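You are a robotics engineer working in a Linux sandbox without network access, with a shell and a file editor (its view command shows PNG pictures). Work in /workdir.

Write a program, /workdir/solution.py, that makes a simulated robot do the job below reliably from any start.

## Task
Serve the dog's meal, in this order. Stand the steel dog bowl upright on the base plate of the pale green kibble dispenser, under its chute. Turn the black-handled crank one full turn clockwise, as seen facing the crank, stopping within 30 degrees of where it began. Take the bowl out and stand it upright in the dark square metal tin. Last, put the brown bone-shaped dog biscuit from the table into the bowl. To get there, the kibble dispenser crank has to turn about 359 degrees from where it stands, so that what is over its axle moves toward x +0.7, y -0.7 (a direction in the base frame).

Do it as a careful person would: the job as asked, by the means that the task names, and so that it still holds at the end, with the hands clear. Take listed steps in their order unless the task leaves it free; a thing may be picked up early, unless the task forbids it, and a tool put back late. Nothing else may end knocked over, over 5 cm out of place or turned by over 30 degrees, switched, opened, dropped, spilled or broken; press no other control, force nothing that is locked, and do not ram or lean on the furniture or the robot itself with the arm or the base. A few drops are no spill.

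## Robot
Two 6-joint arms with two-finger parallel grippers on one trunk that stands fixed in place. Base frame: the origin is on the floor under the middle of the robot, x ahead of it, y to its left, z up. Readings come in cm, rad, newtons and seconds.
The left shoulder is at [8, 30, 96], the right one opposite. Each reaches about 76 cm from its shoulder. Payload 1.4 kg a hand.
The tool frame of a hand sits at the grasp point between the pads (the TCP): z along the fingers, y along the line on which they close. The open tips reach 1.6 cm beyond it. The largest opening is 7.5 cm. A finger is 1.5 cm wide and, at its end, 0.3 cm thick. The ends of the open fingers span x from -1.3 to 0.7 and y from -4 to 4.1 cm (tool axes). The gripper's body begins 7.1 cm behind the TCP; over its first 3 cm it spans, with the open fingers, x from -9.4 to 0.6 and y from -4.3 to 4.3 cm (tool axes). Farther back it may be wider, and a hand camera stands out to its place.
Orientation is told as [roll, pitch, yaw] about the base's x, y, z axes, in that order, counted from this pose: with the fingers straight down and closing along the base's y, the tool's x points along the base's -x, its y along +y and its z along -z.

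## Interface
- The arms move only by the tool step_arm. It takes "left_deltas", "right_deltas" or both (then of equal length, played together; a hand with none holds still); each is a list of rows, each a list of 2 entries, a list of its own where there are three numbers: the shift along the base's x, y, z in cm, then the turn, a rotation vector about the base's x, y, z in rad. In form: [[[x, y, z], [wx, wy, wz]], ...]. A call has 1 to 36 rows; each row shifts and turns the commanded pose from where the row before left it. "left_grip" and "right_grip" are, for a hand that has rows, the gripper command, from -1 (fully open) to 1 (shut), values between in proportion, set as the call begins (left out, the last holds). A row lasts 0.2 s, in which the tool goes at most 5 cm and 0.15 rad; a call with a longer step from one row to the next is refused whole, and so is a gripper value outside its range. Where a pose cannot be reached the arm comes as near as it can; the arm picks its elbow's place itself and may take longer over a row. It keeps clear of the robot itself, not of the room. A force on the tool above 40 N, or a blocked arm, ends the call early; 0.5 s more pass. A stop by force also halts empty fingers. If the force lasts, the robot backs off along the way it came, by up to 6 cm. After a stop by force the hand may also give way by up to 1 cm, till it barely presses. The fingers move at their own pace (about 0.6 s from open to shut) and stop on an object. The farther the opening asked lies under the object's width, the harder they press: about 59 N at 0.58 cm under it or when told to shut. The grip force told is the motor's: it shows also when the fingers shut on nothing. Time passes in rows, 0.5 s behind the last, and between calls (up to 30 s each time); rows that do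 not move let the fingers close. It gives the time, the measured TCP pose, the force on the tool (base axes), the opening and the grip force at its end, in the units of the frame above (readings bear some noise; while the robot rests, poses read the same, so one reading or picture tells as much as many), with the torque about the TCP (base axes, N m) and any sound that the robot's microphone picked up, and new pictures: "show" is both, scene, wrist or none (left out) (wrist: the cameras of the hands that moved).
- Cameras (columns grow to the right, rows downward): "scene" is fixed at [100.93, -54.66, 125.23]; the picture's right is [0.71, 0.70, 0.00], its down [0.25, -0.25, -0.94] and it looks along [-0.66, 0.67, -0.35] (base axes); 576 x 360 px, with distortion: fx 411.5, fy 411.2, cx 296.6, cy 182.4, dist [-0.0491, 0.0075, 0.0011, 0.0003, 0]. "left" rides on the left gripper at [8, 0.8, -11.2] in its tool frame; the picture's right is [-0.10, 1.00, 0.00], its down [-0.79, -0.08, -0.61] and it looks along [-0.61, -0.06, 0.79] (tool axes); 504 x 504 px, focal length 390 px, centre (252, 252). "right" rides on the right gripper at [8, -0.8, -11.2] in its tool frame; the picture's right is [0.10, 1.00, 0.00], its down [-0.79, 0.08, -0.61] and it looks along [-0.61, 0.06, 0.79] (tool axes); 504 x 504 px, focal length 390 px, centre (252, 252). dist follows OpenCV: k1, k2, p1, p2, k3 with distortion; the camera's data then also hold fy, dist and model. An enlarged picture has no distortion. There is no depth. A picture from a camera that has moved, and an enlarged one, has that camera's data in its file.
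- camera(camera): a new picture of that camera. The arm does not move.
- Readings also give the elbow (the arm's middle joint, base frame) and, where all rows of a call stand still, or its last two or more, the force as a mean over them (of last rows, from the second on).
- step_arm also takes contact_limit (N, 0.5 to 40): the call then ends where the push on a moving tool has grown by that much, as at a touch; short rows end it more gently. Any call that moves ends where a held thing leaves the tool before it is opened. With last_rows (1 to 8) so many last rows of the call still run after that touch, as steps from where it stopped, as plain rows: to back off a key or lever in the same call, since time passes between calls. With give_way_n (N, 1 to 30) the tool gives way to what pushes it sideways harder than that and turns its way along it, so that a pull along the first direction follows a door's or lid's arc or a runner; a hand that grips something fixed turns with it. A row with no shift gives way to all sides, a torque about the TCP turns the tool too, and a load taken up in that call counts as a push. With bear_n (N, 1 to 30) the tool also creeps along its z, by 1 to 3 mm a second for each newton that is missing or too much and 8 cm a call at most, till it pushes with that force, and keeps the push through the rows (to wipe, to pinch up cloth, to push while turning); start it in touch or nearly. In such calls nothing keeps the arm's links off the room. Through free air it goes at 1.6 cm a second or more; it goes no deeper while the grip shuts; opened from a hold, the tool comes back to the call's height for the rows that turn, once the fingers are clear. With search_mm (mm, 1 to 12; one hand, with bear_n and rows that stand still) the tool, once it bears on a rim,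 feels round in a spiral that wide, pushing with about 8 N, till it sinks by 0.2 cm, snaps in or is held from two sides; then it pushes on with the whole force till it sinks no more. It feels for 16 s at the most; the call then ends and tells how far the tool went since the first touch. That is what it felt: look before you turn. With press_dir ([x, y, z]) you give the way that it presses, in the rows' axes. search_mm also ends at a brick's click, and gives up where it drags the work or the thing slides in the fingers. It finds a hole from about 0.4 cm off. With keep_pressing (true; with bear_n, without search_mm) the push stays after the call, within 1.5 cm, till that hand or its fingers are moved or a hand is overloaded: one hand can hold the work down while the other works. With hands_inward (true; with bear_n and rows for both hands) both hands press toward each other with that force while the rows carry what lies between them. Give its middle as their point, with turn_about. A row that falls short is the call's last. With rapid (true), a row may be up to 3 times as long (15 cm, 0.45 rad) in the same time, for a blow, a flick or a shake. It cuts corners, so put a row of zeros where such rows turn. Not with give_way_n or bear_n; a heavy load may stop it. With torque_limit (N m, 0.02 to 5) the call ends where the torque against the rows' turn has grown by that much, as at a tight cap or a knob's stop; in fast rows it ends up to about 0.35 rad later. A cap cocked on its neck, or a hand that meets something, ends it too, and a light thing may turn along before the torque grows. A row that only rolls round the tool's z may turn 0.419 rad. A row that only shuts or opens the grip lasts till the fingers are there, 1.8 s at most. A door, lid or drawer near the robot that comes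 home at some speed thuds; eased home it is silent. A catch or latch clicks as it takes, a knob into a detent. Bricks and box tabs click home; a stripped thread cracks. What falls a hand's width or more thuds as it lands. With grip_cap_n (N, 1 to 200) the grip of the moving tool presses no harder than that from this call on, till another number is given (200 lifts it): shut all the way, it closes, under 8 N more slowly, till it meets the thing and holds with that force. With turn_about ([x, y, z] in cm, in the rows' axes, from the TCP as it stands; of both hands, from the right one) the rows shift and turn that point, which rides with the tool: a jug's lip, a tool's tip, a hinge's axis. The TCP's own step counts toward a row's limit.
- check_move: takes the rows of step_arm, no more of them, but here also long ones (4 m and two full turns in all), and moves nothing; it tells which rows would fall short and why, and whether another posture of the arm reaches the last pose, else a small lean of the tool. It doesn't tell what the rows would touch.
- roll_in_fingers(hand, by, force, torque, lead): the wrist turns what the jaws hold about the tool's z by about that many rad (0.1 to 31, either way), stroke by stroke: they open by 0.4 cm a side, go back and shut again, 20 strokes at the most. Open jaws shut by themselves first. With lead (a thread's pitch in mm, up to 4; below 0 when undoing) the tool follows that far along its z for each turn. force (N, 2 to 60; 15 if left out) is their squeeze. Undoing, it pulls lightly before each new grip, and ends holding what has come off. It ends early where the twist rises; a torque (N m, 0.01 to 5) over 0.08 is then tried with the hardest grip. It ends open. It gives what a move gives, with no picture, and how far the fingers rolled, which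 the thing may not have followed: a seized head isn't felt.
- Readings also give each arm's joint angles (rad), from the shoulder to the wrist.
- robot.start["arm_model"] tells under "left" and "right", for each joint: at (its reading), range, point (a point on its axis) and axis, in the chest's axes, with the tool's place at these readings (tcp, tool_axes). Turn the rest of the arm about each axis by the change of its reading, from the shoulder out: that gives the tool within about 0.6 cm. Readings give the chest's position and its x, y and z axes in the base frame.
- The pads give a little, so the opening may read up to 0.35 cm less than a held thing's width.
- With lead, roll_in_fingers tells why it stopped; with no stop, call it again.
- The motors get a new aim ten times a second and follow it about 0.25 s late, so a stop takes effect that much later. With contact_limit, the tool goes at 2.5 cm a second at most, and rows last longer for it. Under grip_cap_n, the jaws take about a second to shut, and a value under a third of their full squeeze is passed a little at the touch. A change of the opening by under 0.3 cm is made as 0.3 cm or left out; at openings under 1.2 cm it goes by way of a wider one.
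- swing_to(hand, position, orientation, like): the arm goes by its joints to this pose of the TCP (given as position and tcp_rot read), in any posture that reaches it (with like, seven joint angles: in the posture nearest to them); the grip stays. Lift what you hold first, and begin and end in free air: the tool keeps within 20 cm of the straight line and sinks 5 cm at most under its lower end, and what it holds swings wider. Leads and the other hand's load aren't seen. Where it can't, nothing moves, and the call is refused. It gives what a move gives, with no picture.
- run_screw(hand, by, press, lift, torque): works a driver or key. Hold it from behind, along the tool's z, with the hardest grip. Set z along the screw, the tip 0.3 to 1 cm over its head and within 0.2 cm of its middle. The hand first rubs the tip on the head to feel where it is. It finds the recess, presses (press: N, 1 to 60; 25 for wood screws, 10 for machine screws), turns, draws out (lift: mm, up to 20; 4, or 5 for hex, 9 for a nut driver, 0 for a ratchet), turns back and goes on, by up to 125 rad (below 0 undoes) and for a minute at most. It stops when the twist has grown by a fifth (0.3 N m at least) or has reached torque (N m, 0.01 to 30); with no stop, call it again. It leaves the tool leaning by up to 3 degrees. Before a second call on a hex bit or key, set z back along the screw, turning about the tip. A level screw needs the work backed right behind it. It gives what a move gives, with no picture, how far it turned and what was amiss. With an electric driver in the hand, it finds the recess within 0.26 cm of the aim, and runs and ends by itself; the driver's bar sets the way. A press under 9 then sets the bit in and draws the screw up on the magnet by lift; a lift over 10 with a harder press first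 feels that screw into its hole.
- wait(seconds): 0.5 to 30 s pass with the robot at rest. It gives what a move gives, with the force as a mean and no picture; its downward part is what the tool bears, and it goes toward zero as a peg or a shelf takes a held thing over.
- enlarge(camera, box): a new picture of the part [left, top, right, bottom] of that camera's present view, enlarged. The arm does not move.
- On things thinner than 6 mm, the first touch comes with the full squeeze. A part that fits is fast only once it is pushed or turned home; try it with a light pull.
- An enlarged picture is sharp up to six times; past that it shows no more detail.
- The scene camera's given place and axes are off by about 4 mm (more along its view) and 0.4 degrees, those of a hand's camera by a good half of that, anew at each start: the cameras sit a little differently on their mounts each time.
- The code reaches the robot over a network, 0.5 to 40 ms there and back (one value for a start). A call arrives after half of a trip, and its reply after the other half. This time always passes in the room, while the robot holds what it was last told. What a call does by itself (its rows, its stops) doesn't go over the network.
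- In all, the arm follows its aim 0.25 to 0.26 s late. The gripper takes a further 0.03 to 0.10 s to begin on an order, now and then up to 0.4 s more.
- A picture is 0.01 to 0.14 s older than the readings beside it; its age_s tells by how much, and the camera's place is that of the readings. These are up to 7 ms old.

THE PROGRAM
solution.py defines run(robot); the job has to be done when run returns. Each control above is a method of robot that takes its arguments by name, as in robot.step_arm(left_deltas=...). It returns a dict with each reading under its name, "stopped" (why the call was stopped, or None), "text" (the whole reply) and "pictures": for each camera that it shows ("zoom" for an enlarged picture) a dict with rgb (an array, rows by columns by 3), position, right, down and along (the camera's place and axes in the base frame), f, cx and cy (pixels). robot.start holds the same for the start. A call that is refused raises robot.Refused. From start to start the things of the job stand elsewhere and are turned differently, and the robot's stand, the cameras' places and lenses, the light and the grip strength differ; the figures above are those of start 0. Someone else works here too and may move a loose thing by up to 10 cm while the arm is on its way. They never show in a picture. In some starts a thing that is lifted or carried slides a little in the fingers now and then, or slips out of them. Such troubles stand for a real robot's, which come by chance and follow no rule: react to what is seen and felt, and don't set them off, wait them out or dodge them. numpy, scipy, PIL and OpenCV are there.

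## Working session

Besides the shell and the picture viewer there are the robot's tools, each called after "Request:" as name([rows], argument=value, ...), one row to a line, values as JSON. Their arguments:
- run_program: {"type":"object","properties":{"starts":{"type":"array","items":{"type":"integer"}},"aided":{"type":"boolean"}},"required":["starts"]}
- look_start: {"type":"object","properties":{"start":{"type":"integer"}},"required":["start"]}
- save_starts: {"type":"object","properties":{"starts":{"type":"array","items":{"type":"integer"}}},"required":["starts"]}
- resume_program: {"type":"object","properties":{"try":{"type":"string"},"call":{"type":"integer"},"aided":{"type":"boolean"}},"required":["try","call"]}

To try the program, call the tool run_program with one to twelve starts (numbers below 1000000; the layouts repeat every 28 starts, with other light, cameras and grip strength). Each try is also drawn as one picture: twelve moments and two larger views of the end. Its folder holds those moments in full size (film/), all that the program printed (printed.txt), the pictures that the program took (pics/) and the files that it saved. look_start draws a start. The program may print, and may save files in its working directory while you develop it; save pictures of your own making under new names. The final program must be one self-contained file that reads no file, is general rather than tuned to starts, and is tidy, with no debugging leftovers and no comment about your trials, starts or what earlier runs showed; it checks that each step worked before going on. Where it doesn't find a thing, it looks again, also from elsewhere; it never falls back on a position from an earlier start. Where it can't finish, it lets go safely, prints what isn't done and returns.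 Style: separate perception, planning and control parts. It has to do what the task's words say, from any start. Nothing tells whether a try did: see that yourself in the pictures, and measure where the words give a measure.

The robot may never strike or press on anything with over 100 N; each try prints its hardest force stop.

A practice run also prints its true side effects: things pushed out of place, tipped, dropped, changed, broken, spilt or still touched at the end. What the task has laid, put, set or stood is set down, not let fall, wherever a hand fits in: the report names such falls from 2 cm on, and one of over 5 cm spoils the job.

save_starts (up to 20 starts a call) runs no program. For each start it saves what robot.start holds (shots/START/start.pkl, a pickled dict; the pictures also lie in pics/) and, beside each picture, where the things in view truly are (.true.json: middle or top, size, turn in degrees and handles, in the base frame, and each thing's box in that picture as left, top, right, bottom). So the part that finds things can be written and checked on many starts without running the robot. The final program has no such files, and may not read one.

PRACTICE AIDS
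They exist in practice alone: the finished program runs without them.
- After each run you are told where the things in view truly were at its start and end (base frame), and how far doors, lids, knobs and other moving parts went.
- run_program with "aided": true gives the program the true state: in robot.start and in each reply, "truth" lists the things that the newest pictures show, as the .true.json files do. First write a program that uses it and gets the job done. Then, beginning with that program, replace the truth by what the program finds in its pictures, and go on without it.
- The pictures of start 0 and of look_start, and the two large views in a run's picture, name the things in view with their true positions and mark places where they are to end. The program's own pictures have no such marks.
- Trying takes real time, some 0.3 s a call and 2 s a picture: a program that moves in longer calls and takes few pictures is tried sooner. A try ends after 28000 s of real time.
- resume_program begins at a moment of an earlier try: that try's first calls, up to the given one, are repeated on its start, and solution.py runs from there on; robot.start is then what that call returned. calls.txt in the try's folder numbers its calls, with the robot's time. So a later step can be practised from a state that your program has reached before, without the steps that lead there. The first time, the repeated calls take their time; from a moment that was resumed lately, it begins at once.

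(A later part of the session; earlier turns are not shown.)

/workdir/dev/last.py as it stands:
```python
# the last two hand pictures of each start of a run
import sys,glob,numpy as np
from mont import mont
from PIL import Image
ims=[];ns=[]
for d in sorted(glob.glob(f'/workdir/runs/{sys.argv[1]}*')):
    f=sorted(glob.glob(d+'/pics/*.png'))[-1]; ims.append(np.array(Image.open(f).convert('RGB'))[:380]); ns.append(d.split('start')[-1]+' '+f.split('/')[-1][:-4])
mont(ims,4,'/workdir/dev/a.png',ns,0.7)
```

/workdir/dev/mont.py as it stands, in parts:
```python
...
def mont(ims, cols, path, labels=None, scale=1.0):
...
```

View /workdir/dev/a.png

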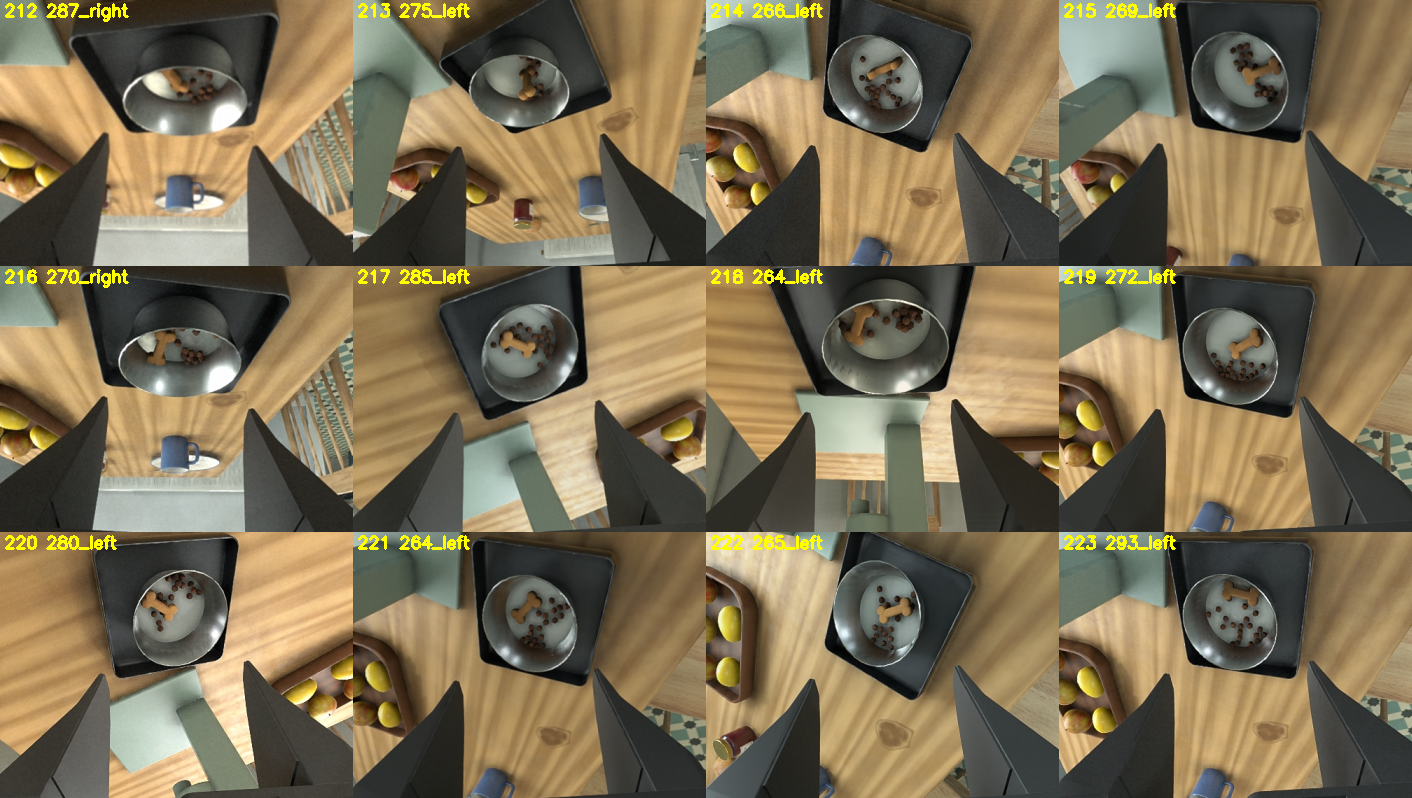

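```bash
cd /workdir/runs && grep -n -i "left the tool" 035_start223/calls.txt | cut -c1-300; sed -n 1,5p 035_start223/calls.txt | cut -c1-250; wc -l 035_start223/calls.txt; cat /workdir/src/p5_job.py
```

```text
1 0.1 s camera
2 5.0 s step_arm
3 8.8 s step_arm
4 8.9 s camera
5 16.4 s step_arm
257 035_start223/calls.txt


# ======================================================================================================================
# The job
# ======================================================================================================================


class Scout:
    """Moves the hands' cameras about to find the things and to calibrate the arms."""
    # For each thing: what may hide it, and the distances and angles off the vertical from which to look at it.
    VIEWS = {"dispenser": (["dispenser"], [30, 38, 46], [40, 55, 70]),
             "crank": (["dispenser"], [26, 32], [70, 80, 90]),
             "tin": (["dispenser", "bowl"], [30, 36, 44], [15, 30, 45, 55]),
             "bowl": (["dispenser", "crank"], [22, 28, 36], [15, 30, 45, 60]),
             "biscuit": (["dispenser", "bowl", "tin"], [22, 28, 34], [5, 20, 35, 50])}

    def __init__(self, link, world):
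        self.link, self.world = link, world
        self.arms = {side: Arm(link, world, side) for side in SIDES}
        self.in_use = "left"
        self.fruitless = defaultdict(list)  # for each thing, the tool poses from which it was not seen

    def park(self, side):
        arm = self.arms[side]
        rest = arm.planner().rest_pose()
        if np.linalg.norm(difference(arm.tool, rest)[:3]) > 3 and not arm.travel(rest):
            raise Setback(f"the {side} arm has no free way to its resting place")

    def use(self, side):
        """That arm, calibrated on the dispenser, with the other arm out of its way."""
        self.park(other_side(side))
        arm, self.in_use = self.arms[side], side
        if side not in self.world.calibration.done:
            self.locate(arm, "dispenser")
            self.locate(arm, "dispenser", avoid=[arm.tool])
            self.world.calibration.done.add(side)
        return arm

    def know(self, *names):
        """Find those of the things whose place is not known."""
        for name in names:
            if getattr(self.world, name) is None:
                arm = self.use(self.in_use)
                if getattr(self.world, name) is None:
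                    self.search(arm, name)

    def read(self, view, name=None):
        """Whether the picture shows the named thing. Things that are still missing are looked for as well."""
        world = self.world
        settled = name not in ("dispenser", "crank") and view.source in world.calibration.done
        found = {"dispenser": world.find_dispenser(view, track=settled)}
        found["crank"] = name == "crank" and found["dispenser"] and world.find_crank(view)
        for thing, find in (("bowl", world.find_bowl), ("tin", world.find_tin), ("biscuit", world.find_biscuit)):
            if thing == name or getattr(world, thing) is None:
                found[thing] = find(view)
        return found.get(name, False)

    def glance(self, name=None):
        picture = self.link.call("camera", camera="scene")["pictures"]["scene"]
        return self.read(self.world.view(picture, "scene", self.link.readings), name)

    def look_for(self, arm, name):
        """A picture from where the hand is if it shows the thing, else None."""
        arm.set_fingers(FULL_OPENING)
        view = arm.look()
        if self.read(view, name):
            return view
        self.fruitless[name].append(arm.tool)
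        return None

    def locate(self, arm, name, avoid=()):
        """Bring a thing's pose up to date from a picture aimed at it, and return that picture."""
        misses = 0
        for _ in range(7):
            if getattr(self.world, name) is None:
                self.search(arm, "dispenser" if name == "crank" else name)
            expected = getattr(self.world, name)
            lookouts = arm.planner().lookouts(self.world.marks(name), *self.VIEWS[name], [*avoid, *self.fruitless[name]])
            if not any(arm.travel(tool) for tool, _ in lookouts):
                self.world.forget(name)
                raise Setback(f"the {arm.side} hand cannot get a view of the {name}")
            view = self.look_for(arm, name)
            if view is None:
                misses += 1
                if misses % 2 == 0:
                    self.world.forget(name)
            elif apart(getattr(self.world, name), expected) < 5:
                self.fruitless[name].clear()
                return view
        raise Setback(f"the {name} could not be made out")

    def search(self, first_arm, name):
        """Look over the table, each picture showing the most of what has not been seen, until the thing turns up."""
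        if self.glance(name):
            return
        x, y = combinations(np.arange(20, 85, 6.0), np.arange(-38, 47, 6.0))
        spots = np.c_[x, y, np.full(len(x), TABLE_HEIGHT + 2)]
        aims = np.c_[(*combinations([28.0, 45, 62], [-22.0, -2, 15, 32]), np.full(12, TABLE_HEIGHT))]
        for side in sorted(SIDES, key=lambda side: side != first_arm.side):
            arm, unseen = self.arms[side], np.ones(len(spots), bool)
            self.park(other_side(side))
            for _ in range(6):
                lookouts = arm.planner().lookouts(spots[unseen], self.VIEWS[name][0], [36, 46], [15, 35, 55],
                                                  self.fruitless[name], aims)
                seen = next((seen for tool, seen in lookouts if arm.travel(tool)), None)
                if seen is None:
                    break
                if self.look_for(arm, name):
                    self.park(other_side(first_arm.side))
                    return
                unseen[np.flatnonzero(unseen)[seen]] = False
                unseen |= unseen.sum() < 15
        self.world.sought_in_vain[name].clear()
        raise Setback(f"the {name} is nowhere to be seen")


class Job:
    """The four steps. Each looks, returns True if it sees its work done, and else does one piece of that work."""
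    ROUNDS, SETBACKS = 12, 5  # the most of each that a step may take
    CRANK_TOLERANCE = deg(15)
    BISCUIT_GRIP = 5.0  # newtons
    HOLDS = {"bowl": (0.15, 1.5), "biscuit": (0.6, 6.2)}  # openings at which the fingers have hold of it
    BOWL_AT_TIPS = 0.235  # the fingers close this far only when the bowl hangs by the very edge of its rim

    def __init__(self, robot):
        self.link, self.world = Link(robot), World(robot.start)
        self.scout = Scout(self.link, self.world)
        self.crank_goal = self.spare_place = None
        self.slide = 0.0  # how far the held bowl has slid down
        self.biscuit_taken = self.biscuit_seen_in_bowl = False
        self.tried_pinches = []

    def run(self):
        steps = [("stand the bowl under the chute", lambda: self.bring_bowl(UNDER_CHUTE)),
                 ("turn the crank one full turn", self.turn_crank),
                 ("stand the bowl in the tin", lambda: self.bring_bowl(IN_TIN)),
                 ("put the biscuit into the bowl", self.bring_biscuit)]
        self.attempt(self.scout.glance)
        while steps and self.finish(steps[0][1]):
            steps.pop(0)
        for side in SIDES:
            self.attempt(self.scout.park, side)
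        print("Not done: " + "; ".join(text for text, _ in steps) + "." if steps else "The meal is served.")

    @staticmethod
    def attempt(action, *arguments):
        """What the action returns, or None after a setback."""
        try:
            return action(*arguments)
        except (Setback, ArithmeticError, AttributeError, LookupError, TypeError, ValueError, cv2.error) as setback:
            print(f"Setback: {setback}.")
            return None

    def finish(self, step):
        outcomes = []
        while not any(outcomes) and len(outcomes) < self.ROUNDS and outcomes.count(None) < self.SETBACKS:
            outcomes.append(self.attempt(step))
        return any(outcomes)

    def holds(self, arm, name):
        return self.HOLDS[name][0] < arm.opening < self.HOLDS[name][1]

    def check_hold(self, arm, name):
        if not self.holds(arm, name):
            raise Setback(f"the {name} is not in the fingers")

    def let_go(self, arm, name, height, opening):
        """Open the fingers; if they still hold the thing well above that height of the tool, bring it down first."""
        if self.holds(arm, name) and place(arm.tool)[Z] > height + 2.5:
            self.attempt(arm.reach, raised(arm.tool, height - place(arm.tool)[Z]), 4.0)
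        arm.set_fingers(opening)

    # ---- the bowl

    def bring_bowl(self, seat):
        world, scout = self.world, self.scout
        scout.know("dispenser", "bowl", "tin")
        if world.bowl_stands_on(seat):
            arm = scout.use(scout.in_use)
            if not world.find_bowl(scout.locate(arm, seat.thing)):
                scout.locate(arm, "bowl")
            return world.bowl_stands_on(seat)
        transfers, direct = self.plan_bowl(seat)
        arm = scout.use(transfers[0].side)
        if direct:
            scout.locate(arm, seat.thing)
        scout.locate(arm, "bowl")
        if not world.bowl_stands_on(seat):
            transfers, still_direct = self.plan_bowl(seat)
            if transfers[0].side == arm.side and (direct or not still_direct):
                self.move_bowl(arm, transfers)
        return False

    def plan_bowl(self, seat):
        world = self.world
        if self.spare_place is None or world.support_height(place(world.bowl)) == TABLE_HEIGHT:
            self.spare_place = world.bowl
        planners = [arm.planner() for arm in self.scout.arms.values()]
        transfers, direct = plan_bowl_move(world, planners, seat, self.spare_place, self.scout.in_use)
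        if not transfers:
            for name in ("bowl", seat.thing):
                self.scout.locate(self.scout.use(nearer_side(getattr(world, name))), name)
            raise Setback(f"neither arm can take the bowl to the {seat.thing}")
        return transfers, direct

    def move_bowl(self, arm, transfers):
        world = self.world
        arm.set_fingers(RIM_OPENING)
        for transfer in transfers[:8]:
            stations = arm.planner().carry_way(world.bowl, transfer.goal, transfer.grip)
            if stations is not None and arm.travel(world.bowl @ transfer.approach):
                break
        else:
            raise Setback("there is no free way for the bowl")
        arm.settle(world.bowl @ transfer.approach, 0.4)
        if not world.confirm_bowl(arm.look()):
            raise Setback("the bowl is no longer where it was")
        self.slide = 0.0
        try:
            arm.settle(world.bowl @ transfer.approach, 0.4)
            if arm.lower(world.bowl @ transfer.grip, world.bowl @ transfer.approach) > 1.2:
                raise Setback("the fingers came down on something")
            arm.settle(world.bowl @ transfer.grip)
            arm.set_fingers(0)
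            self.check_hold(arm, "bowl")
            self.carry_bowl(arm, stations, transfer)
        finally:
            self.let_go(arm, "bowl", place(transfer.grip)[Z] + self.slide + TABLE_HEIGHT + PLATE_HEIGHT + 2, RIM_RELEASE)
            rise = difference(arm.tool, arm.tool @ inverse(transfer.grip) @ transfer.approach)
            arm.reach(nudged(arm.tool, rise * (1 - max(self.slide, 0) / 6)), 6.0)
            world.calibration.loosen_dispenser(0.3)

    def carry_bowl(self, arm, stations, transfer):
        """Carry the held bowl along the stations and stand it down; after a setback, take it back the way it came."""
        world, start, seen, passed = self.world, self.world.bowl, transfer.grip, []
        tips_opening = min(self.BOWL_AT_TIPS, arm.opening - 0.025)

        def carry_through(stations, end, last_to_turn_back_at=-1):
            nonlocal seen
            for i, station in enumerate(stations):
                ahead, world.bowl = np.array([*stations[i:], end]), shift(*place(station)[:2], TABLE_HEIGHT)
                arm.move(station @ arm.planner().levelling_grip(seen, transfer.grip, ahead), 6.0)
                passed.append(station)
                self.check_hold(arm, "bowl")
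                seen = world.find_held_bowl(arm.look(), transfer.grip, seen, arm.opening < tips_opening)
                self.slide = place(seen)[Z] - place(transfer.grip)[Z]
                if self.slide > 1.8 and i <= last_to_turn_back_at:
                    raise Setback("the bowl has slid down in the fingers")
                grip = arm.planner().levelling_grip(seen, transfer.grip, ahead)
                arm.settle(station @ grip, 0.3 if i == len(stations) - 1 else 0.7)
                if np.linalg.norm(difference(station @ grip, arm.tool)[:3]) > 2.5:
                    raise Setback("the bowl has met something on its way")
            if arm.lower(end @ grip, stations[-1] @ grip, 0.7, 3.0) > 1.8:
                raise Setback("the bowl came down on something")
            world.bowl = shift(*place(end))

        try:
            carry_through(stations, transfer.goal, len(stations) / 2)
        except Setback:
            if self.holds(arm, "bowl") and passed:
                carry_through(passed[::-1], start)
            raise

    # ---- the crank

    def turn_crank(self):
        world, scout = self.world, self.scout
        arm = scout.use("right")
        view = scout.locate(arm, "crank")
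        if self.crank_goal is None:
            self.crank_goal = world.crank_angle + 2 * np.pi
        remaining = self.crank_goal - world.crank_angle
        if remaining < self.CRANK_TOLERANCE:
            return True
        if not world.find_bowl(view):
            scout.locate(arm, "bowl")
        if apart(world.bowl, world.seat(UNDER_CHUTE)) > 2 * UNDER_CHUTE.tolerance:
            self.bring_bowl(UNDER_CHUTE)
            return False
        stroke = arm.planner().crank_stroke(remaining)
        if stroke is None:
            raise Setback("the crank is out of reach")
        self.crank_stroke(arm, *stroke)
        return False

    def crank_stroke(self, arm, length, flip, lean):
        world = self.world
        dispenser, end = world.dispenser, world.crank_angle + length

        def forks(angle, back=0.0):
            return dispenser @ shift(y=-back) @ fork(angle, flip, lean)

        if not arm.travel(forks(world.crank_angle, FORK_APPROACH)):
            raise Setback("there is no free way to the crank")
        arm.settle(forks(world.crank_angle, FORK_APPROACH), 0.4)
        expected = world.crank_angle
        if not world.find_crank(arm.look()) or abs(world.crank_angle - expected) > deg(20):
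            raise Setback("the crank's handle is not where it was")
        try:
            arm.reach(forks(world.crank_angle), 6.0, 0.2)
            arm.set_fingers(FORK_OPENING)
            world.expect_crank(arm.push_round(dispenser @ CRANK_AXLE, forks, world.crank_angle, end))
        finally:
            arm.set_fingers(FULL_OPENING)
            arm.reach(shift(*-FORK_APPROACH * dispenser[:3, Y]) @ arm.tool, 8.0)
            world.calibration.loosen_dispenser(0.3)

    # ---- the biscuit

    def bring_biscuit(self):
        world, scout = self.world, self.scout
        if self.biscuit_taken:
            if self.biscuit_seen_in_bowl or world.shows_biscuit_in_bowl(scout.locate(scout.use(scout.in_use), "bowl")):
                return self.bring_bowl(IN_TIN)
        scout.know("biscuit")
        delivery = self.plan_biscuit()
        arm = scout.use(delivery.side if delivery else nearer_side(world.biscuit))
        scout.locate(arm, "biscuit")
        delivery = self.plan_biscuit()
        if delivery is None:
            world.forget("biscuit")
            raise Setback("the biscuit is out of reach")
        if delivery.side == arm.side:
            self.tried_pinches.append((delivery.side, delivery.pinch))
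            self.move_biscuit(arm, delivery)
            self.biscuit_seen_in_bowl = world.shows_biscuit_in_bowl(arm.look())
        return False

    def plan_biscuit(self):
        return plan_delivery([arm.planner() for arm in self.scout.arms.values()], self.scout.in_use, self.tried_pinches)

    def move_biscuit(self, arm, delivery):
        pick = self.aim_at_biscuit(arm, delivery.pick)
        arm.set_fingers(delivery.pinch.opening)
        try:
            if arm.lower(pick, raised(pick, PINCH_APPROACH), 0.2, 3.0) > 1.5:
                raise Setback("the fingers do not get down to the biscuit")
            arm.set_fingers(0, self.BISCUIT_GRIP)
            self.check_hold(arm, "biscuit")
            self.biscuit_taken, self.world.biscuit = True, None
            self.carry_biscuit(arm, pick, delivery.drop)
        finally:
            self.let_go(arm, "biscuit", max(place(pick)[Z], place(delivery.drop)[Z]), delivery.pinch.release)
            arm.reach(raised(arm.tool, PINCH_APPROACH), 6.0)

    def carry_biscuit(self, arm, pick, drop):
        """Lay the held biscuit into the bowl; after a setback, lay it back where it was."""
        try:
            arm.move(raised(pick, PINCH_APPROACH), 6.0)
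            self.lay_biscuit(arm, self.aim_at_bowl(arm, drop))
        except Setback:
            if self.holds(arm, "biscuit") and arm.travel(raised(pick, PINCH_APPROACH), 12.0):
                self.lay_biscuit(arm, pick)
            raise

    def aim_at_biscuit(self, arm, pick):
        """Bring the hand over the biscuit, and return the pick as a last look from there corrects it."""
        world, expected = self.world, self.world.biscuit
        if not arm.travel(raised(pick, PINCH_APPROACH)):
            raise Setback("there is no free way to the biscuit")
        arm.settle(raised(pick, PINCH_APPROACH), 0.4)
        if not world.find_biscuit(arm.look(), least=0.68) or apart(world.biscuit, expected) > 2:
            raise Setback("the biscuit is no longer where it was")
        turned = wrap(heading(world.biscuit) - heading(expected), np.pi)
        return shift(*place(world.biscuit)) @ turn(Z, turned) @ shift(*-place(expected)) @ pick

    def aim_at_bowl(self, arm, drop):
        """Bring the held biscuit over the bowl, and return the drop as a last look from there corrects it."""
        world = self.world
        for _ in range(3):
            self.check_hold(arm, "biscuit")
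            if not arm.travel(raised(drop, PINCH_APPROACH), 12.0):
                break
            expected, view = world.bowl, arm.look()
            if not (world.confirm_bowl(view) or world.find_bowl(view)):
                break
            drop = shift(*place(world.bowl) - place(expected)) @ drop
            if apart(world.bowl, expected) < 1.5:
                return drop
        raise Setback("the biscuit cannot be brought over the bowl")

    def lay_biscuit(self, arm, tool):
        self.check_hold(arm, "biscuit")
        if arm.lower(tool, raised(tool, PINCH_APPROACH), 0.2, 3.0) > 2.5:
            arm.move(raised(tool, PINCH_APPROACH), 6.0)
            raise Setback("the hand came down on something")


def run(robot):
    Job(robot).run()
```

Request:
run_program(starts=[224,225,226,227,228,229,230,231,232,233,234,235])

```text
start 224: the program ran to its end; ended at 389 s after 235 calls; force stops 0; side effects: none; picture: runs/036_start224/film.png
truly, at the start (base frame, cm): dog food bowl middle [38.1, 10.0, 77.8], turned -130.0 degrees; kibble dispenser stand top [61.5, 2.1, 76.2], turned -45.0 degrees; kibble dispenser crank middle [61.9, -2.3, 98.1], turned to 1.2 degrees (shut 0.0, open 360.0); brownie tray top [52.5, 30.8, 75.4], turned -126.0 degrees; dog biscuit middle [23.5, 16.3, 75.5], turned -144.0 degrees; brownie tray middle [52.5, 30.8, 77.0], turned -126.0 degrees; kibble dispenser middle [63.6, 4.2, 98.5], turned -45.0 degrees
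truly, at the end (base frame, cm): dog food bowl middle [53.3, 30.8, 78.2], turned -151.0 degrees; kibble dispenser stand top [61.5, 2.1, 76.2], turned -45.0 degrees; kibble dispenser crank middle [61.9, -2.3, 98.1], turned to 360.8 degrees (shut 0.0, open 360.0); brownie tray top [52.5, 30.8, 75.4], turned -126.0 degrees; dog biscuit middle [55.7, 30.6, 77.0], turned -179.0 degrees; brownie tray middle [52.5, 30.8, 77.0], turned -126.0 degrees
truly, parts that move: kibble dispenser crank turns from 0 (shut) to 360 (open) degrees: 1.2 at the start, 1.2 to 360.8 on the way, 360.8 at the end
The meal is served.

start 225: the program ran to its end; ended at 346 s after 236 calls; force stops 0; side effects: none; picture: runs/036_start225/film.png
truly, at the start (base frame, cm): dog food bowl middle [44.8, 7.1, 77.8], turned 48.0 degrees; kibble dispenser stand top [68.6, -4.9, 76.2], turned -45.0 degrees; kibble dispenser crank middle [68.9, -9.3, 98.1], turned to 1.2 degrees (shut 0.0, open 360.0); brownie tray top [61.0, 22.6, 75.4], turned 46.0 degrees; dog biscuit middle [23.5, 11.3, 75.5], turned -149.0 degrees; brownie tray middle [61.0, 22.6, 77.0], turned 46.0 degrees
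truly, at the end (base frame, cm): dog food bowl middle [61.5, 22.2, 78.2], turned 36.0 degrees; kibble dispenser stand top [68.6, -5.0, 76.2], turned -45.0 degrees; kibble dispenser crank middle [68.9, -9.3, 97.7], turned to 367.7 degrees (shut 0.0, open 360.0); brownie tray top [61.0, 22.6, 75.4], turned 46.0 degrees; dog biscuit middle [63.5, 21.4, 77.0], turned 156.0 degrees; brownie tray middle [61.0, 22.6, 77.0], turned 46.0 degrees
truly, parts that move: kibble dispenser crank turns from 0 (shut) to 360 (open) degrees: 1.2 at the start, 1.2 to 367.7 on the way, 367.7 at the end
The meal is served.

start 226: the program ran to its end; ended at 344 s after 219 calls; force stops 0; side effects: none; picture: runs/036_start226/film.png
truly, at the start (base frame, cm): dog food bowl middle [40.1, 4.2, 77.8], turned -129.0 degrees; kibble dispenser stand top [68.6, 2.1, 76.2], turned -45.0 degrees; kibble dispenser crank middle [68.9, -2.3, 98.1], turned to 1.2 degrees (shut 0.0, open 360.0); brownie tray top [53.6, 24.0, 75.4], turned -30.0 degrees; dog biscuit middle [30.1, 22.2, 75.5], turned 146.0 degrees; brownie tray middle [53.6, 24.0, 77.0], turned -30.0 degrees; kibble dispenser middle [70.7, 4.2, 98.5], turned -45.0 degrees
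truly, at the end (base frame, cm): dog food bowl middle [54.4, 23.9, 78.2], turned -162.0 degrees; kibble dispenser stand top [68.6, 2.1, 76.2], turned -45.0 degrees; kibble dispenser crank middle [68.9, -2.2, 97.8], turned to 366.2 degrees (shut 0.0, open 360.0); brownie tray top [53.6, 24.0, 75.4], turned -30.0 degrees; dog biscuit middle [54.0, 22.2, 76.9], turned -67.0 degrees; brownie tray middle [53.6, 24.0, 77.0], turned -30.0 degrees
truly, parts that move: kibble dispenser crank turns from 0 (shut) to 360 (open) degrees: 1.2 at the start, 1.2 to 366.2 on the way, 366.2 at the end
The meal is served.

start 227: the program ran to its end; ended at 339 s after 225 calls; force stops 0; side effects: none; picture: runs/036_start227/film.png
truly, at the start (base frame, cm): dog food bowl middle [43.1, -2.0, 77.8], turned -146.0 degrees; kibble dispenser stand top [72.1, -8.5, 76.2], turned -45.0 degrees; kibble dispenser crank middle [72.5, -12.9, 98.1], turned to 1.2 degrees (shut 0.0, open 360.0); brownie tray top [61.2, 16.8, 75.4], turned -39.0 degrees; dog biscuit middle [30.1, 5.4, 75.5], turned 74.0 degrees; brownie tray middle [61.2, 16.8, 77.0], turned -39.0 degrees
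truly, at the end (base frame, cm): dog food bowl middle [61.5, 16.9, 78.2], turned -119.0 degrees; kibble dispenser stand top [72.2, -8.4, 76.2], turned -45.0 degrees; kibble dispenser crank middle [72.5, -12.8, 98.0], turned to 362.7 degrees (shut 0.0, open 360.0); brownie tray top [61.2, 16.8, 75.4], turned -39.0 degrees; dog biscuit middle [64.0, 17.6, 77.1], turned 176.0 degrees
truly, parts that move: kibble dispenser crank turns from 0 (shut) to 360 (open) degrees: 1.2 at the start, 1.2 to 362.7 on the way, 362.7 at the end
The meal is served.

start 228: the program ran to its end; ended at 357 s after 244 calls; force stops 0; side effects: none; picture: runs/036_start228/film.png
truly, at the start (base frame, cm): dog food bowl middle [30.9, 15.5, 77.8], turned -59.0 degrees; kibble dispenser stand top [45.0, -12.0, 76.2], turned -90.0 degrees; kibble dispenser crank middle [42.2, -15.3, 98.1], turned to 1.2 degrees (shut 0.0, open 360.0); brownie tray top [53.0, 14.0, 75.4], turned 90.0 degrees; dog biscuit middle [22.2, 32.1, 75.5], turned -39.0 degrees; kibble dispenser middle [48.0, -12.0, 98.5], turned -90.0 degrees; brownie tray middle [53.0, 14.0, 77.0], turned 90.0 degrees; apple middle [80.0, -28.7, 79.0], turned -179.0 degrees
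truly, at the end (base frame, cm): dog food bowl middle [53.8, 14.5, 78.2], turned -19.0 degrees; kibble dispenser stand top [45.1, -12.0, 76.2], turned -90.0 degrees; brownie tray top [53.0, 14.0, 75.4], turned 90.0 degrees; dog biscuit middle [53.5, 12.4, 76.9], turned 112.0 degrees; kibble dispenser middle [48.1, -12.0, 98.5], turned -90.0 degrees; brownie tray middle [53.0, 14.0, 77.0], turned 90.0 degrees
truly, parts that move: kibble dispenser crank turns from 0 (shut) to 360 (open) degrees: 1.2 at the start, 1.2 to 356.6 on the way, 356.6 at the end
The meal is served.

start 229: the program ran to its end; ended at 391 s after 243 calls; force stops 0; side effects: none; picture: runs/036_start229/film.png
truly, at the start (base frame, cm): dog food bowl middle [40.7, 6.9, 77.8], turned 146.0 degrees; kibble dispenser stand top [65.1, -1.4, 76.2], turned -45.0 degrees; kibble dispenser crank middle [65.4, -5.8, 98.1], turned to 1.2 degrees (shut 0.0, open 360.0); brownie tray top [56.0, 24.5, 75.4], turned -38.0 degrees; dog biscuit middle [20.6, 19.3, 75.5], turned 157.0 degrees; brownie tray middle [56.0, 24.5, 77.0], turned -38.0 degrees; kibble dispenser middle [67.2, 0.7, 98.5], turned -45.0 degrees
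truly, at the end (base frame, cm): dog food bowl middle [56.8, 24.7, 78.2], turned 116.0 degrees; kibble dispenser stand top [65.1, -1.4, 76.2], turned -45.0 degrees; kibble dispenser crank middle [65.4, -5.8, 98.1], turned to 361.9 degrees (shut 0.0, open 360.0); brownie tray top [56.0, 24.5, 75.4], turned -38.0 degrees; dog biscuit middle [57.7, 25.3, 77.1], turned 55.0 degrees; brownie tray middle [56.0, 24.5, 77.0], turned -38.0 degrees
truly, parts that move: kibble dispenser crank turns from 0 (shut) to 360 (open) degrees: 1.2 at the start, 1.2 to 361.9 on the way, 361.9 at the end
The meal is served.

start 230: the program ran to its end; ended at 396 s after 252 calls; force stops 0; side effects: none; picture: runs/036_start230/film.png
truly, at the start (base frame, cm): dog food bowl middle [41.1, 12.0, 77.8], turned -132.0 degrees; kibble dispenser stand top [61.5, 2.1, 76.2], turned -45.0 degrees; kibble dispenser crank middle [61.9, -2.3, 98.1], turned to 1.2 degrees (shut 0.0, open 360.0); brownie tray top [51.1, 30.5, 75.4], turned 49.0 degrees; dog biscuit middle [21.1, 16.8, 75.5], turned -74.0 degrees; brownie tray middle [51.1, 30.5, 77.0], turned 49.0 degrees; kibble dispenser middle [63.6, 4.2, 98.5], turned -45.0 degrees
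truly, at the end (base frame, cm): dog food bowl middle [51.7, 30.3, 78.2], turned -163.0 degrees; kibble dispenser stand top [61.5, 2.1, 76.2], turned -45.0 degrees; kibble dispenser crank middle [61.9, -2.3, 98.3], turned to 358.8 degrees (shut 0.0, open 360.0); brownie tray top [51.1, 30.5, 75.4], turned 49.0 degrees; dog biscuit middle [49.0, 29.7, 76.9], turned 1.0 degrees; brownie tray middle [51.1, 30.5, 77.0], turned 49.0 degrees
truly, parts that move: kibble dispenser crank turns from 0 (shut) to 360 (open) degrees: 1.2 at the start, 1.2 to 358.8 on the way, 358.8 at the end
Setback: the biscuit is no longer where it was.
The meal is served.

start 231: the program ran to its end; ended at 320 s after 219 calls; force stops 0; side effects: none; picture: runs/036_start231/film.png
truly, at the start (base frame, cm): dog food bowl middle [41.0, -3.7, 77.8], turned -141.0 degrees; kibble dispenser stand top [68.6, -4.9, 76.2], turned -45.0 degrees; kibble dispenser crank middle [68.9, -9.3, 98.1], turned to 1.2 degrees (shut 0.0, open 360.0); brownie tray top [55.9, 19.1, 75.4], turned 135.0 degrees; dog biscuit middle [31.3, 2.3, 75.5], turned 41.0 degrees; brownie tray middle [55.9, 19.1, 77.0], turned 135.0 degrees
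truly, at the end (base frame, cm): dog food bowl middle [55.8, 19.4, 78.2], turned -108.0 degrees; kibble dispenser stand top [68.6, -4.9, 76.2], turned -45.0 degrees; kibble dispenser crank middle [68.9, -9.3, 98.3], turned to 357.7 degrees (shut 0.0, open 360.0); brownie tray top [55.9, 19.1, 75.4], turned 135.0 degrees; dog biscuit middle [53.1, 20.4, 77.0], turned 159.0 degrees; brownie tray middle [55.9, 19.1, 77.0], turned 135.0 degrees
truly, parts that move: kibble dispenser crank turns from 0 (shut) to 360 (open) degrees: 1.2 at the start, 1.2 to 357.7 on the way, 357.7 at the end
The meal is served.

start 232: the program ran to its end; ended at 367 s after 235 calls; force stops 0; side effects: none; picture: runs/036_start232/film.png
truly, at the start (base frame, cm): dog food bowl middle [39.9, 5.8, 77.8], turned 43.0 degrees; kibble dispenser stand top [68.6, 2.1, 76.2], turned -45.0 degrees; kibble dispenser crank middle [68.9, -2.3, 98.1], turned to 1.2 degrees (shut 0.0, open 360.0); brownie tray top [55.9, 29.8, 75.4], turned -135.0 degrees; dog biscuit middle [27.3, 23.1, 75.5], turned 104.0 degrees; brownie tray middle [55.9, 29.8, 77.0], turned -135.0 degrees; kibble dispenser middle [70.7, 4.2, 98.5], turned -45.0 degrees
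truly, at the end (base frame, cm): dog food bowl middle [56.9, 28.5, 78.2], turned 11.0 degrees; kibble dispenser stand top [68.6, 2.1, 76.2], turned -45.0 degrees; kibble dispenser crank middle [68.9, -2.3, 98.0], turned to 363.9 degrees (shut 0.0, open 360.0); brownie tray top [55.9, 29.8, 75.4], turned -135.0 degrees; dog biscuit middle [54.2, 28.3, 77.0], turned 167.0 degrees; brownie tray middle [55.9, 29.8, 77.0], turned -135.0 degrees
truly, parts that move: kibble dispenser crank turns from 0 (shut) to 360 (open) degrees: 1.2 at the start, 1.2 to 363.9 on the way, 363.9 at the end
The meal is served.

start 233: the program ran to its end; ended at 356 s after 242 calls; force stops 0; side effects: none; picture: runs/036_start233/film.png
truly, at the start (base frame, cm): dog food bowl middle [43.4, 7.5, 77.8], turned 50.0 degrees; kibble dispenser stand top [68.6, 2.1, 76.2], turned -45.0 degrees; kibble dispenser crank middle [68.9, -2.3, 98.1], turned to 1.2 degrees (shut 0.0, open 360.0); brownie tray top [55.9, 26.2, 75.4], turned 135.0 degrees; dog biscuit middle [34.9, 18.8, 75.5], turned 38.0 degrees; brownie tray middle [55.9, 26.2, 77.0], turned 135.0 degrees; kibble dispenser middle [70.7, 4.2, 98.5], turned -45.0 degrees
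truly, at the end (base frame, cm): dog food bowl middle [56.6, 26.3, 78.2], turned 25.0 degrees; kibble dispenser stand top [68.6, 2.1, 76.2], turned -45.0 degrees; kibble dispenser crank middle [68.9, -2.3, 98.1], turned to 361.5 degrees (shut 0.0, open 360.0); brownie tray top [55.9, 26.2, 75.4], turned 135.0 degrees; dog biscuit middle [55.9, 23.8, 76.9], turned -3.0 degrees; brownie tray middle [55.9, 26.2, 77.0], turned 135.0 degrees
truly, parts that move: kibble dispenser crank turns from 0 (shut) to 360 (open) degrees: 1.2 at the start, 1.2 to 361.5 on the way, 361.5 at the end
The meal is served.

start 234: the program ran to its end; ended at 336 s after 247 calls; force stops 0; side effects: none; picture: runs/036_start234/film.png
truly, at the start (base frame, cm): dog food bowl middle [40.0, 3.3, 77.8], turned -161.0 degrees; kibble dispenser stand top [68.6, -4.9, 76.2], turned -45.0 degrees; kibble dispenser crank middle [68.9, -9.3, 98.1], turned to 1.2 degrees (shut 0.0, open 360.0); brownie tray top [60.8, 21.5, 75.4], turned 130.0 degrees; dog biscuit middle [27.6, 12.5, 75.5], turned 132.0 degrees; brownie tray middle [60.8, 21.5, 77.0], turned 130.0 degrees
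truly, at the end (base frame, cm): dog food bowl middle [61.1, 21.2, 78.2], turned -179.0 degrees; kibble dispenser stand top [68.6, -4.9, 76.2], turned -45.0 degrees; kibble dispenser crank middle [68.9, -9.3, 98.0], turned to 363.8 degrees (shut 0.0, open 360.0); brownie tray top [60.8, 21.5, 75.4], turned 129.0 degrees; dog biscuit middle [62.1, 19.6, 77.0], turned 164.0 degrees; brownie tray middle [60.8, 21.5, 77.0], turned 129.0 degrees
truly, parts that move: kibble dispenser crank turns from 0 (shut) to 360 (open) degrees: 1.2 at the start, 1.2 to 363.8 on the way, 363.8 at the end
The meal is served.

start 235: the program ran to its end; ended at 393 s after 251 calls; force stops 0; side effects: none; picture: runs/036_start235/film.png
truly, at the start (base frame, cm): dog food bowl middle [41.6, 2.0, 77.8], turned 144.0 degrees; kibble dispenser stand top [68.6, -4.9, 76.2], turned -45.0 degrees; kibble dispenser crank middle [68.9, -9.3, 98.1], turned to 1.2 degrees (shut 0.0, open 360.0); brownie tray top [57.0, 19.5, 75.4], turned 51.0 degrees; dog biscuit middle [22.1, 9.2, 75.5], turned -99.0 degrees; brownie tray middle [57.0, 19.5, 77.0], turned 51.0 degrees
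truly, at the end (base frame, cm): dog food bowl middle [57.5, 19.9, 78.2], turned -174.0 degrees; kibble dispenser stand top [68.6, -4.9, 76.2], turned -45.0 degrees; kibble dispenser crank middle [68.9, -9.3, 98.2], turned to 359.2 degrees (shut 0.0, open 360.0); brownie tray top [57.0, 19.5, 75.4], turned 51.0 degrees; dog biscuit middle [54.8, 21.1, 77.1], turned 3.0 degrees; brownie tray middle [57.0, 19.5, 77.0], turned 51.0 degrees
truly, parts that move: kibble dispenser crank turns from 0 (shut) to 360 (open) degrees: 1.2 at the start, 1.2 to 359.2 on the way, 359.2 at the end
Setback: the biscuit is not in the fingers.
The meal is served.
```

```bash
cd /workdir/dev && python3 last.py 036; cd ../runs; ls 035_start223/pics | tr '\n' ' ' | cut -c1-2500; echo; ls 035_start212/pics | tr '\n' ' ' | cut -c1-2500; echo; cat ../dev/mont.py
```

```text
000_left.json 000_left.png 000_right.json 000_right.png 000_scene.json 000_scene.png 001_scene.json 001_scene.png 005_left.json 005_left.png 008_left.json 008_left.png 009_scene.json 009_scene.png 013_right.json 013_right.png 016_right.json 016_right.png 018_right.json 018_right.png 021_right.json 021_right.png 028_right.json 028_right.png 038_right.json 038_right.png 043_right.json 043_right.png 048_right.json 048_right.png 051_right.json 051_right.png 054_right.json 054_right.png 057_right.json 057_right.png 060_right.json 060_right.png 077_right.json 077_right.png 080_right.json 080_right.png 082_right.json 082_right.png 086_right.json 086_right.png 121_right.json 121_right.png 125_right.json 125_right.png 158_right.json 158_right.png 162_left.json 162_left.png 164_left.json 164_left.png 172_left.json 172_left.png 180_left.json 180_left.png 193_left.json 193_left.png 196_left.json 196_left.png 202_left.json 202_left.png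 214_left.json 214_left.png 218_left.json 218_left.png 222_left.json 222_left.png 225_left.json 225_left.png 228_left.json 228_left.png 231_left.json 231_left.png 234_left.json 234_left.png 238_left.json 238_left.png 242_left.json 242_left.png 246_left.json 246_left.png 261_left.json 261_left.png 263_left.json 263_left.png 266_left.json 266_left.png 278_left.json 278_left.png 289_left.json 289_left.png 293_left.json 293_left.png 

000_left.json 000_left.png 000_right.json 000_right.png 000_scene.json 000_scene.png 001_scene.json 001_scene.png 006_left.json 006_left.png 009_left.json 009_left.png 010_scene.json 010_scene.png 011_scene.json 011_scene.png 014_left.json 014_left.png 018_right.json 018_right.png 020_right.json 020_right.png 022_right.json 022_right.png 025_right.json 025_right.png 032_right.json 032_right.png 046_right.json 046_right.png 051_right.json 051_right.png 053_right.json 053_right.png 056_right.json 056_right.png 070_right.json 070_right.png 073_right.json 073_right.png 080_right.json 080_right.png 088_right.json 088_right.png 092_right.json 092_right.png 094_right.json 094_right.png 096_right.json 096_right.png 099_right.json 099_right.png 101_right.json 101_right.png 103_right.json 103_right.png 122_right.json 122_right.png 125_right.json 125_right.png 128_right.json 128_right.png 131_right.json 131_right.png 135_right.json 135_right.png 166_right.json 166_right.png 169_right.json 169_right.png 199_right.json 199_right.png 201_right.json 201_right.png 203_right.json 203_right.png 210_right.json 210_right.png 218_right.json 218_right.png 222_right.json 222_right.png 225_right.json 225_right.png 227_right.json 227_right.png 229_right.json 229_right.png 233_right.json 233_right.png 235_right.json 235_right.png 237_right.json 237_right.png 239_right.json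 239_right.png 253_right.json 253_right.png 256_right.json 256_right.png 259_right.json 259_right.png 271_right.json 271_right.png 281_right.json 281_right.png 285_right.json 285_right.png 287_right.json 287_right.png 

import pickle, sys, numpy as np, cv2
from PIL import Image
def mont(ims, cols, path, labels=None, scale=1.0):
    ims=[cv2.resize(i,None,fx=scale,fy=scale,interpolation=cv2.INTER_AREA if scale<1 else cv2.INTER_CUBIC) if scale!=1 else i.copy() for i in ims]
    h=max(i.shape[0] for i in ims); w=max(i.shape[1] for i in ims)
    rows=(len(ims)+cols-1)//cols
    M=np.zeros((rows*h,cols*w,3),np.uint8)
    for k,i in enumerate(ims):
        i=np.ascontiguousarray(i)
        if labels: cv2.putText(i,str(labels[k]),(4,16),cv2.FONT_HERSHEY_SIMPLEX,0.55,(255,255,0),2)
        M[k//cols*h:k//cols*h+i.shape[0],k%cols*w:k%cols*w+i.shape[1]]=i
    Image.fromarray(M).save(path)
if __name__=='__main__':
    for j in range(3):
        ss=list(range(j*9+1,j*9+10))
        mont([pickle.load(open(f'shots/{s}/start.pkl','rb'))['pictures']['scene']['rgb'] for s in ss],3,f'dev/m{j}.png',ss)
```

View /workdir/dev/a.png

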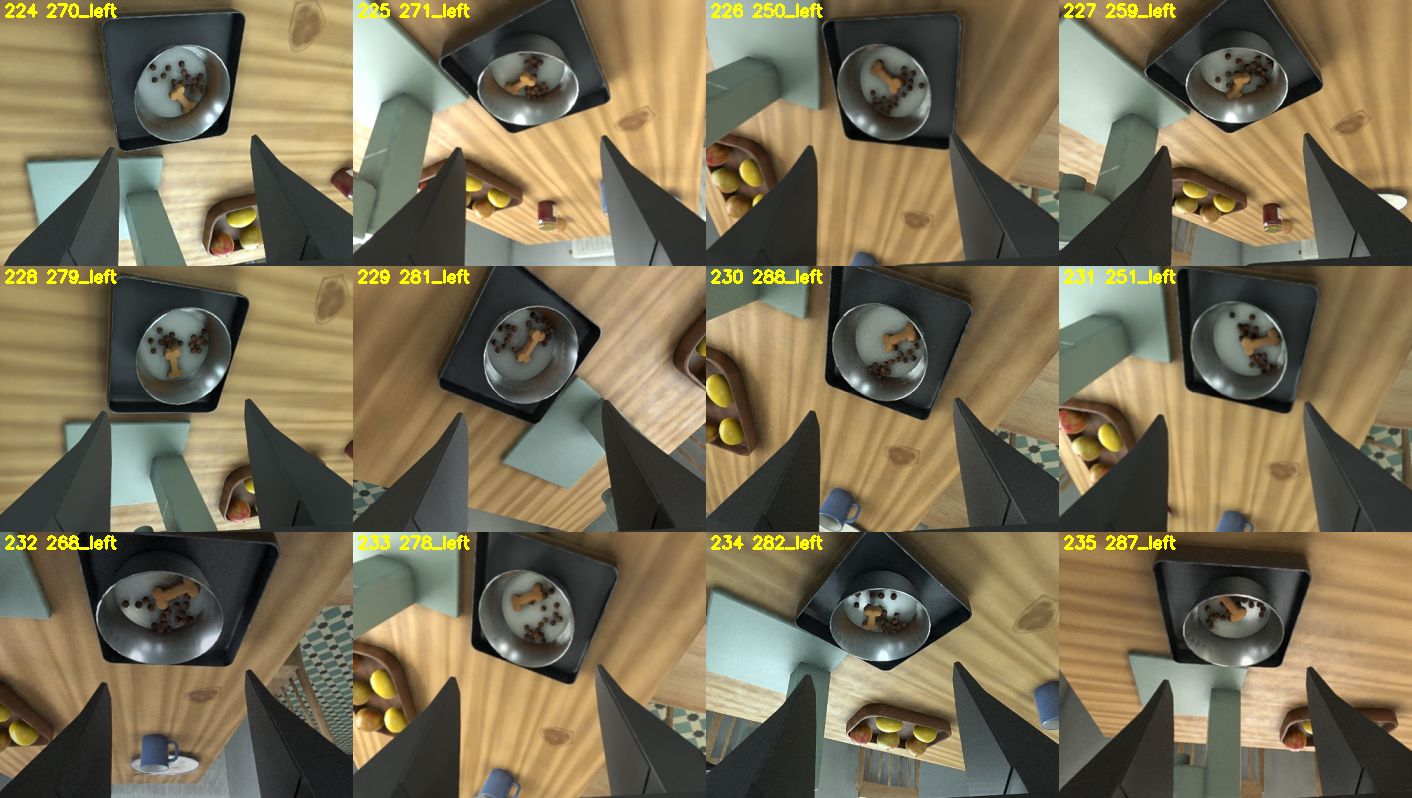

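```bash
cd /workdir/dev && python3 - <<'E'
import numpy as np
from PIL import Image
from mont import mont
L=[('223',n) for n in ['164_left','172_left','180_left','193_left','196_left','202_left','214_left','218_left']]+[('212',n) for n in ['032_right','046_right','051_right','053_right','056_right','070_right','080_right','088_right']]
ims=[np.array(Image.open(f'/workdir/runs/035_start{s}/pics/{n}.png').convert('RGB')) for s,n in L]
mont(ims,4,'/workdir/dev/slips.png',[f'{s} {n}' for s,n in L],0.6)
E
cmp /workdir/solution.py /workdir/runs/036_start235/solution.py && echo "same file as last run"
```

```text
same file as last run
```

View /workdir/dev/slips.png

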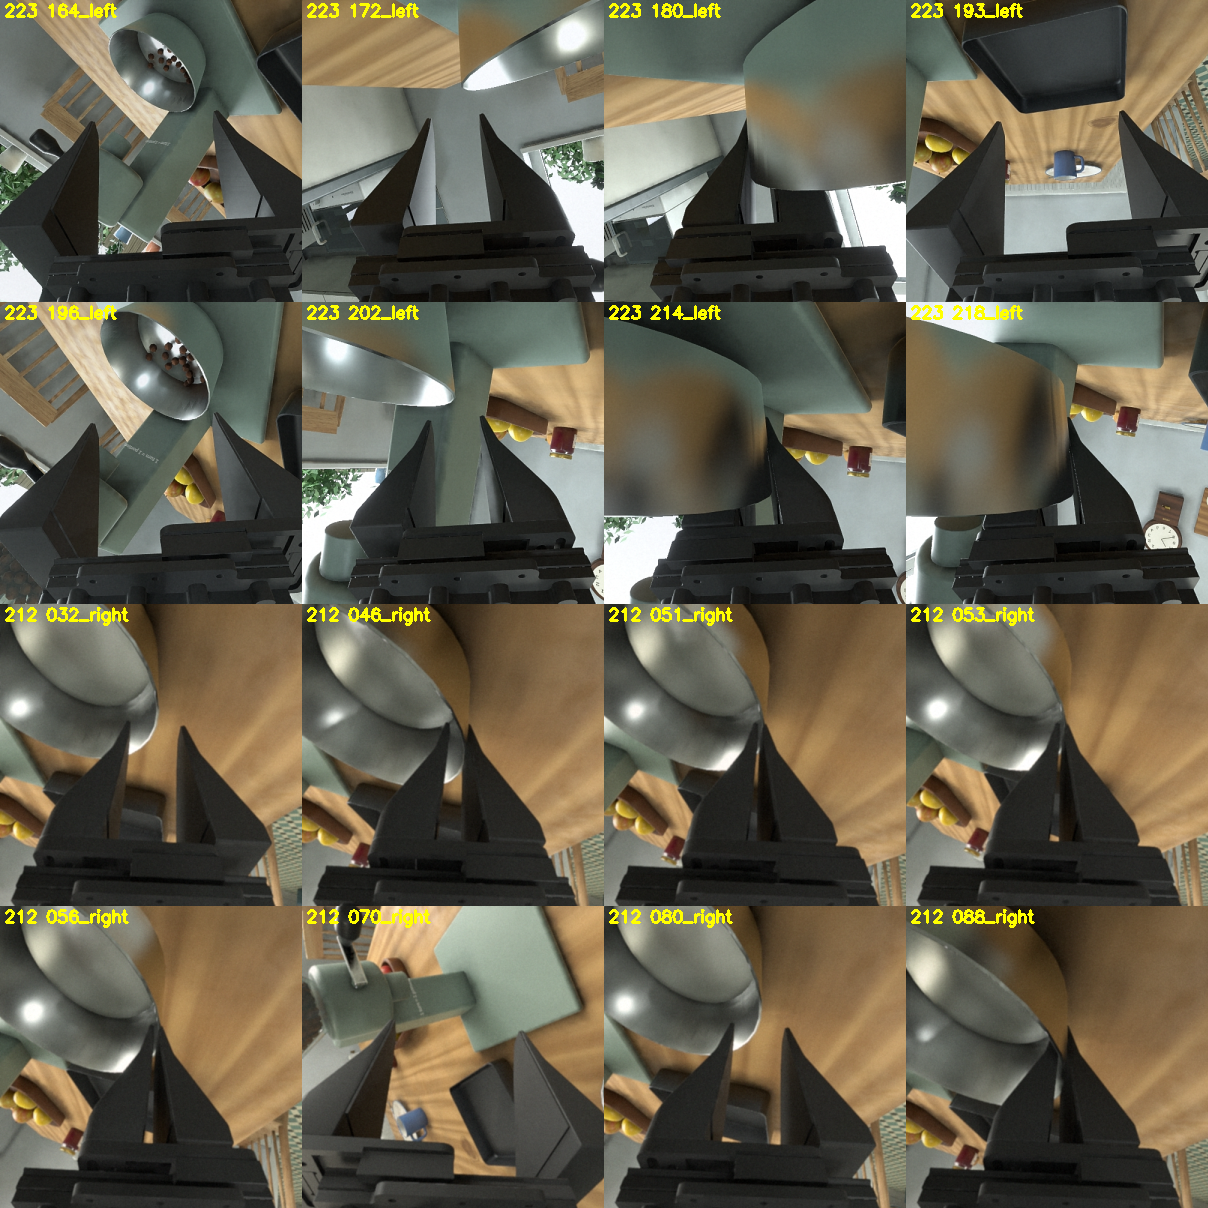

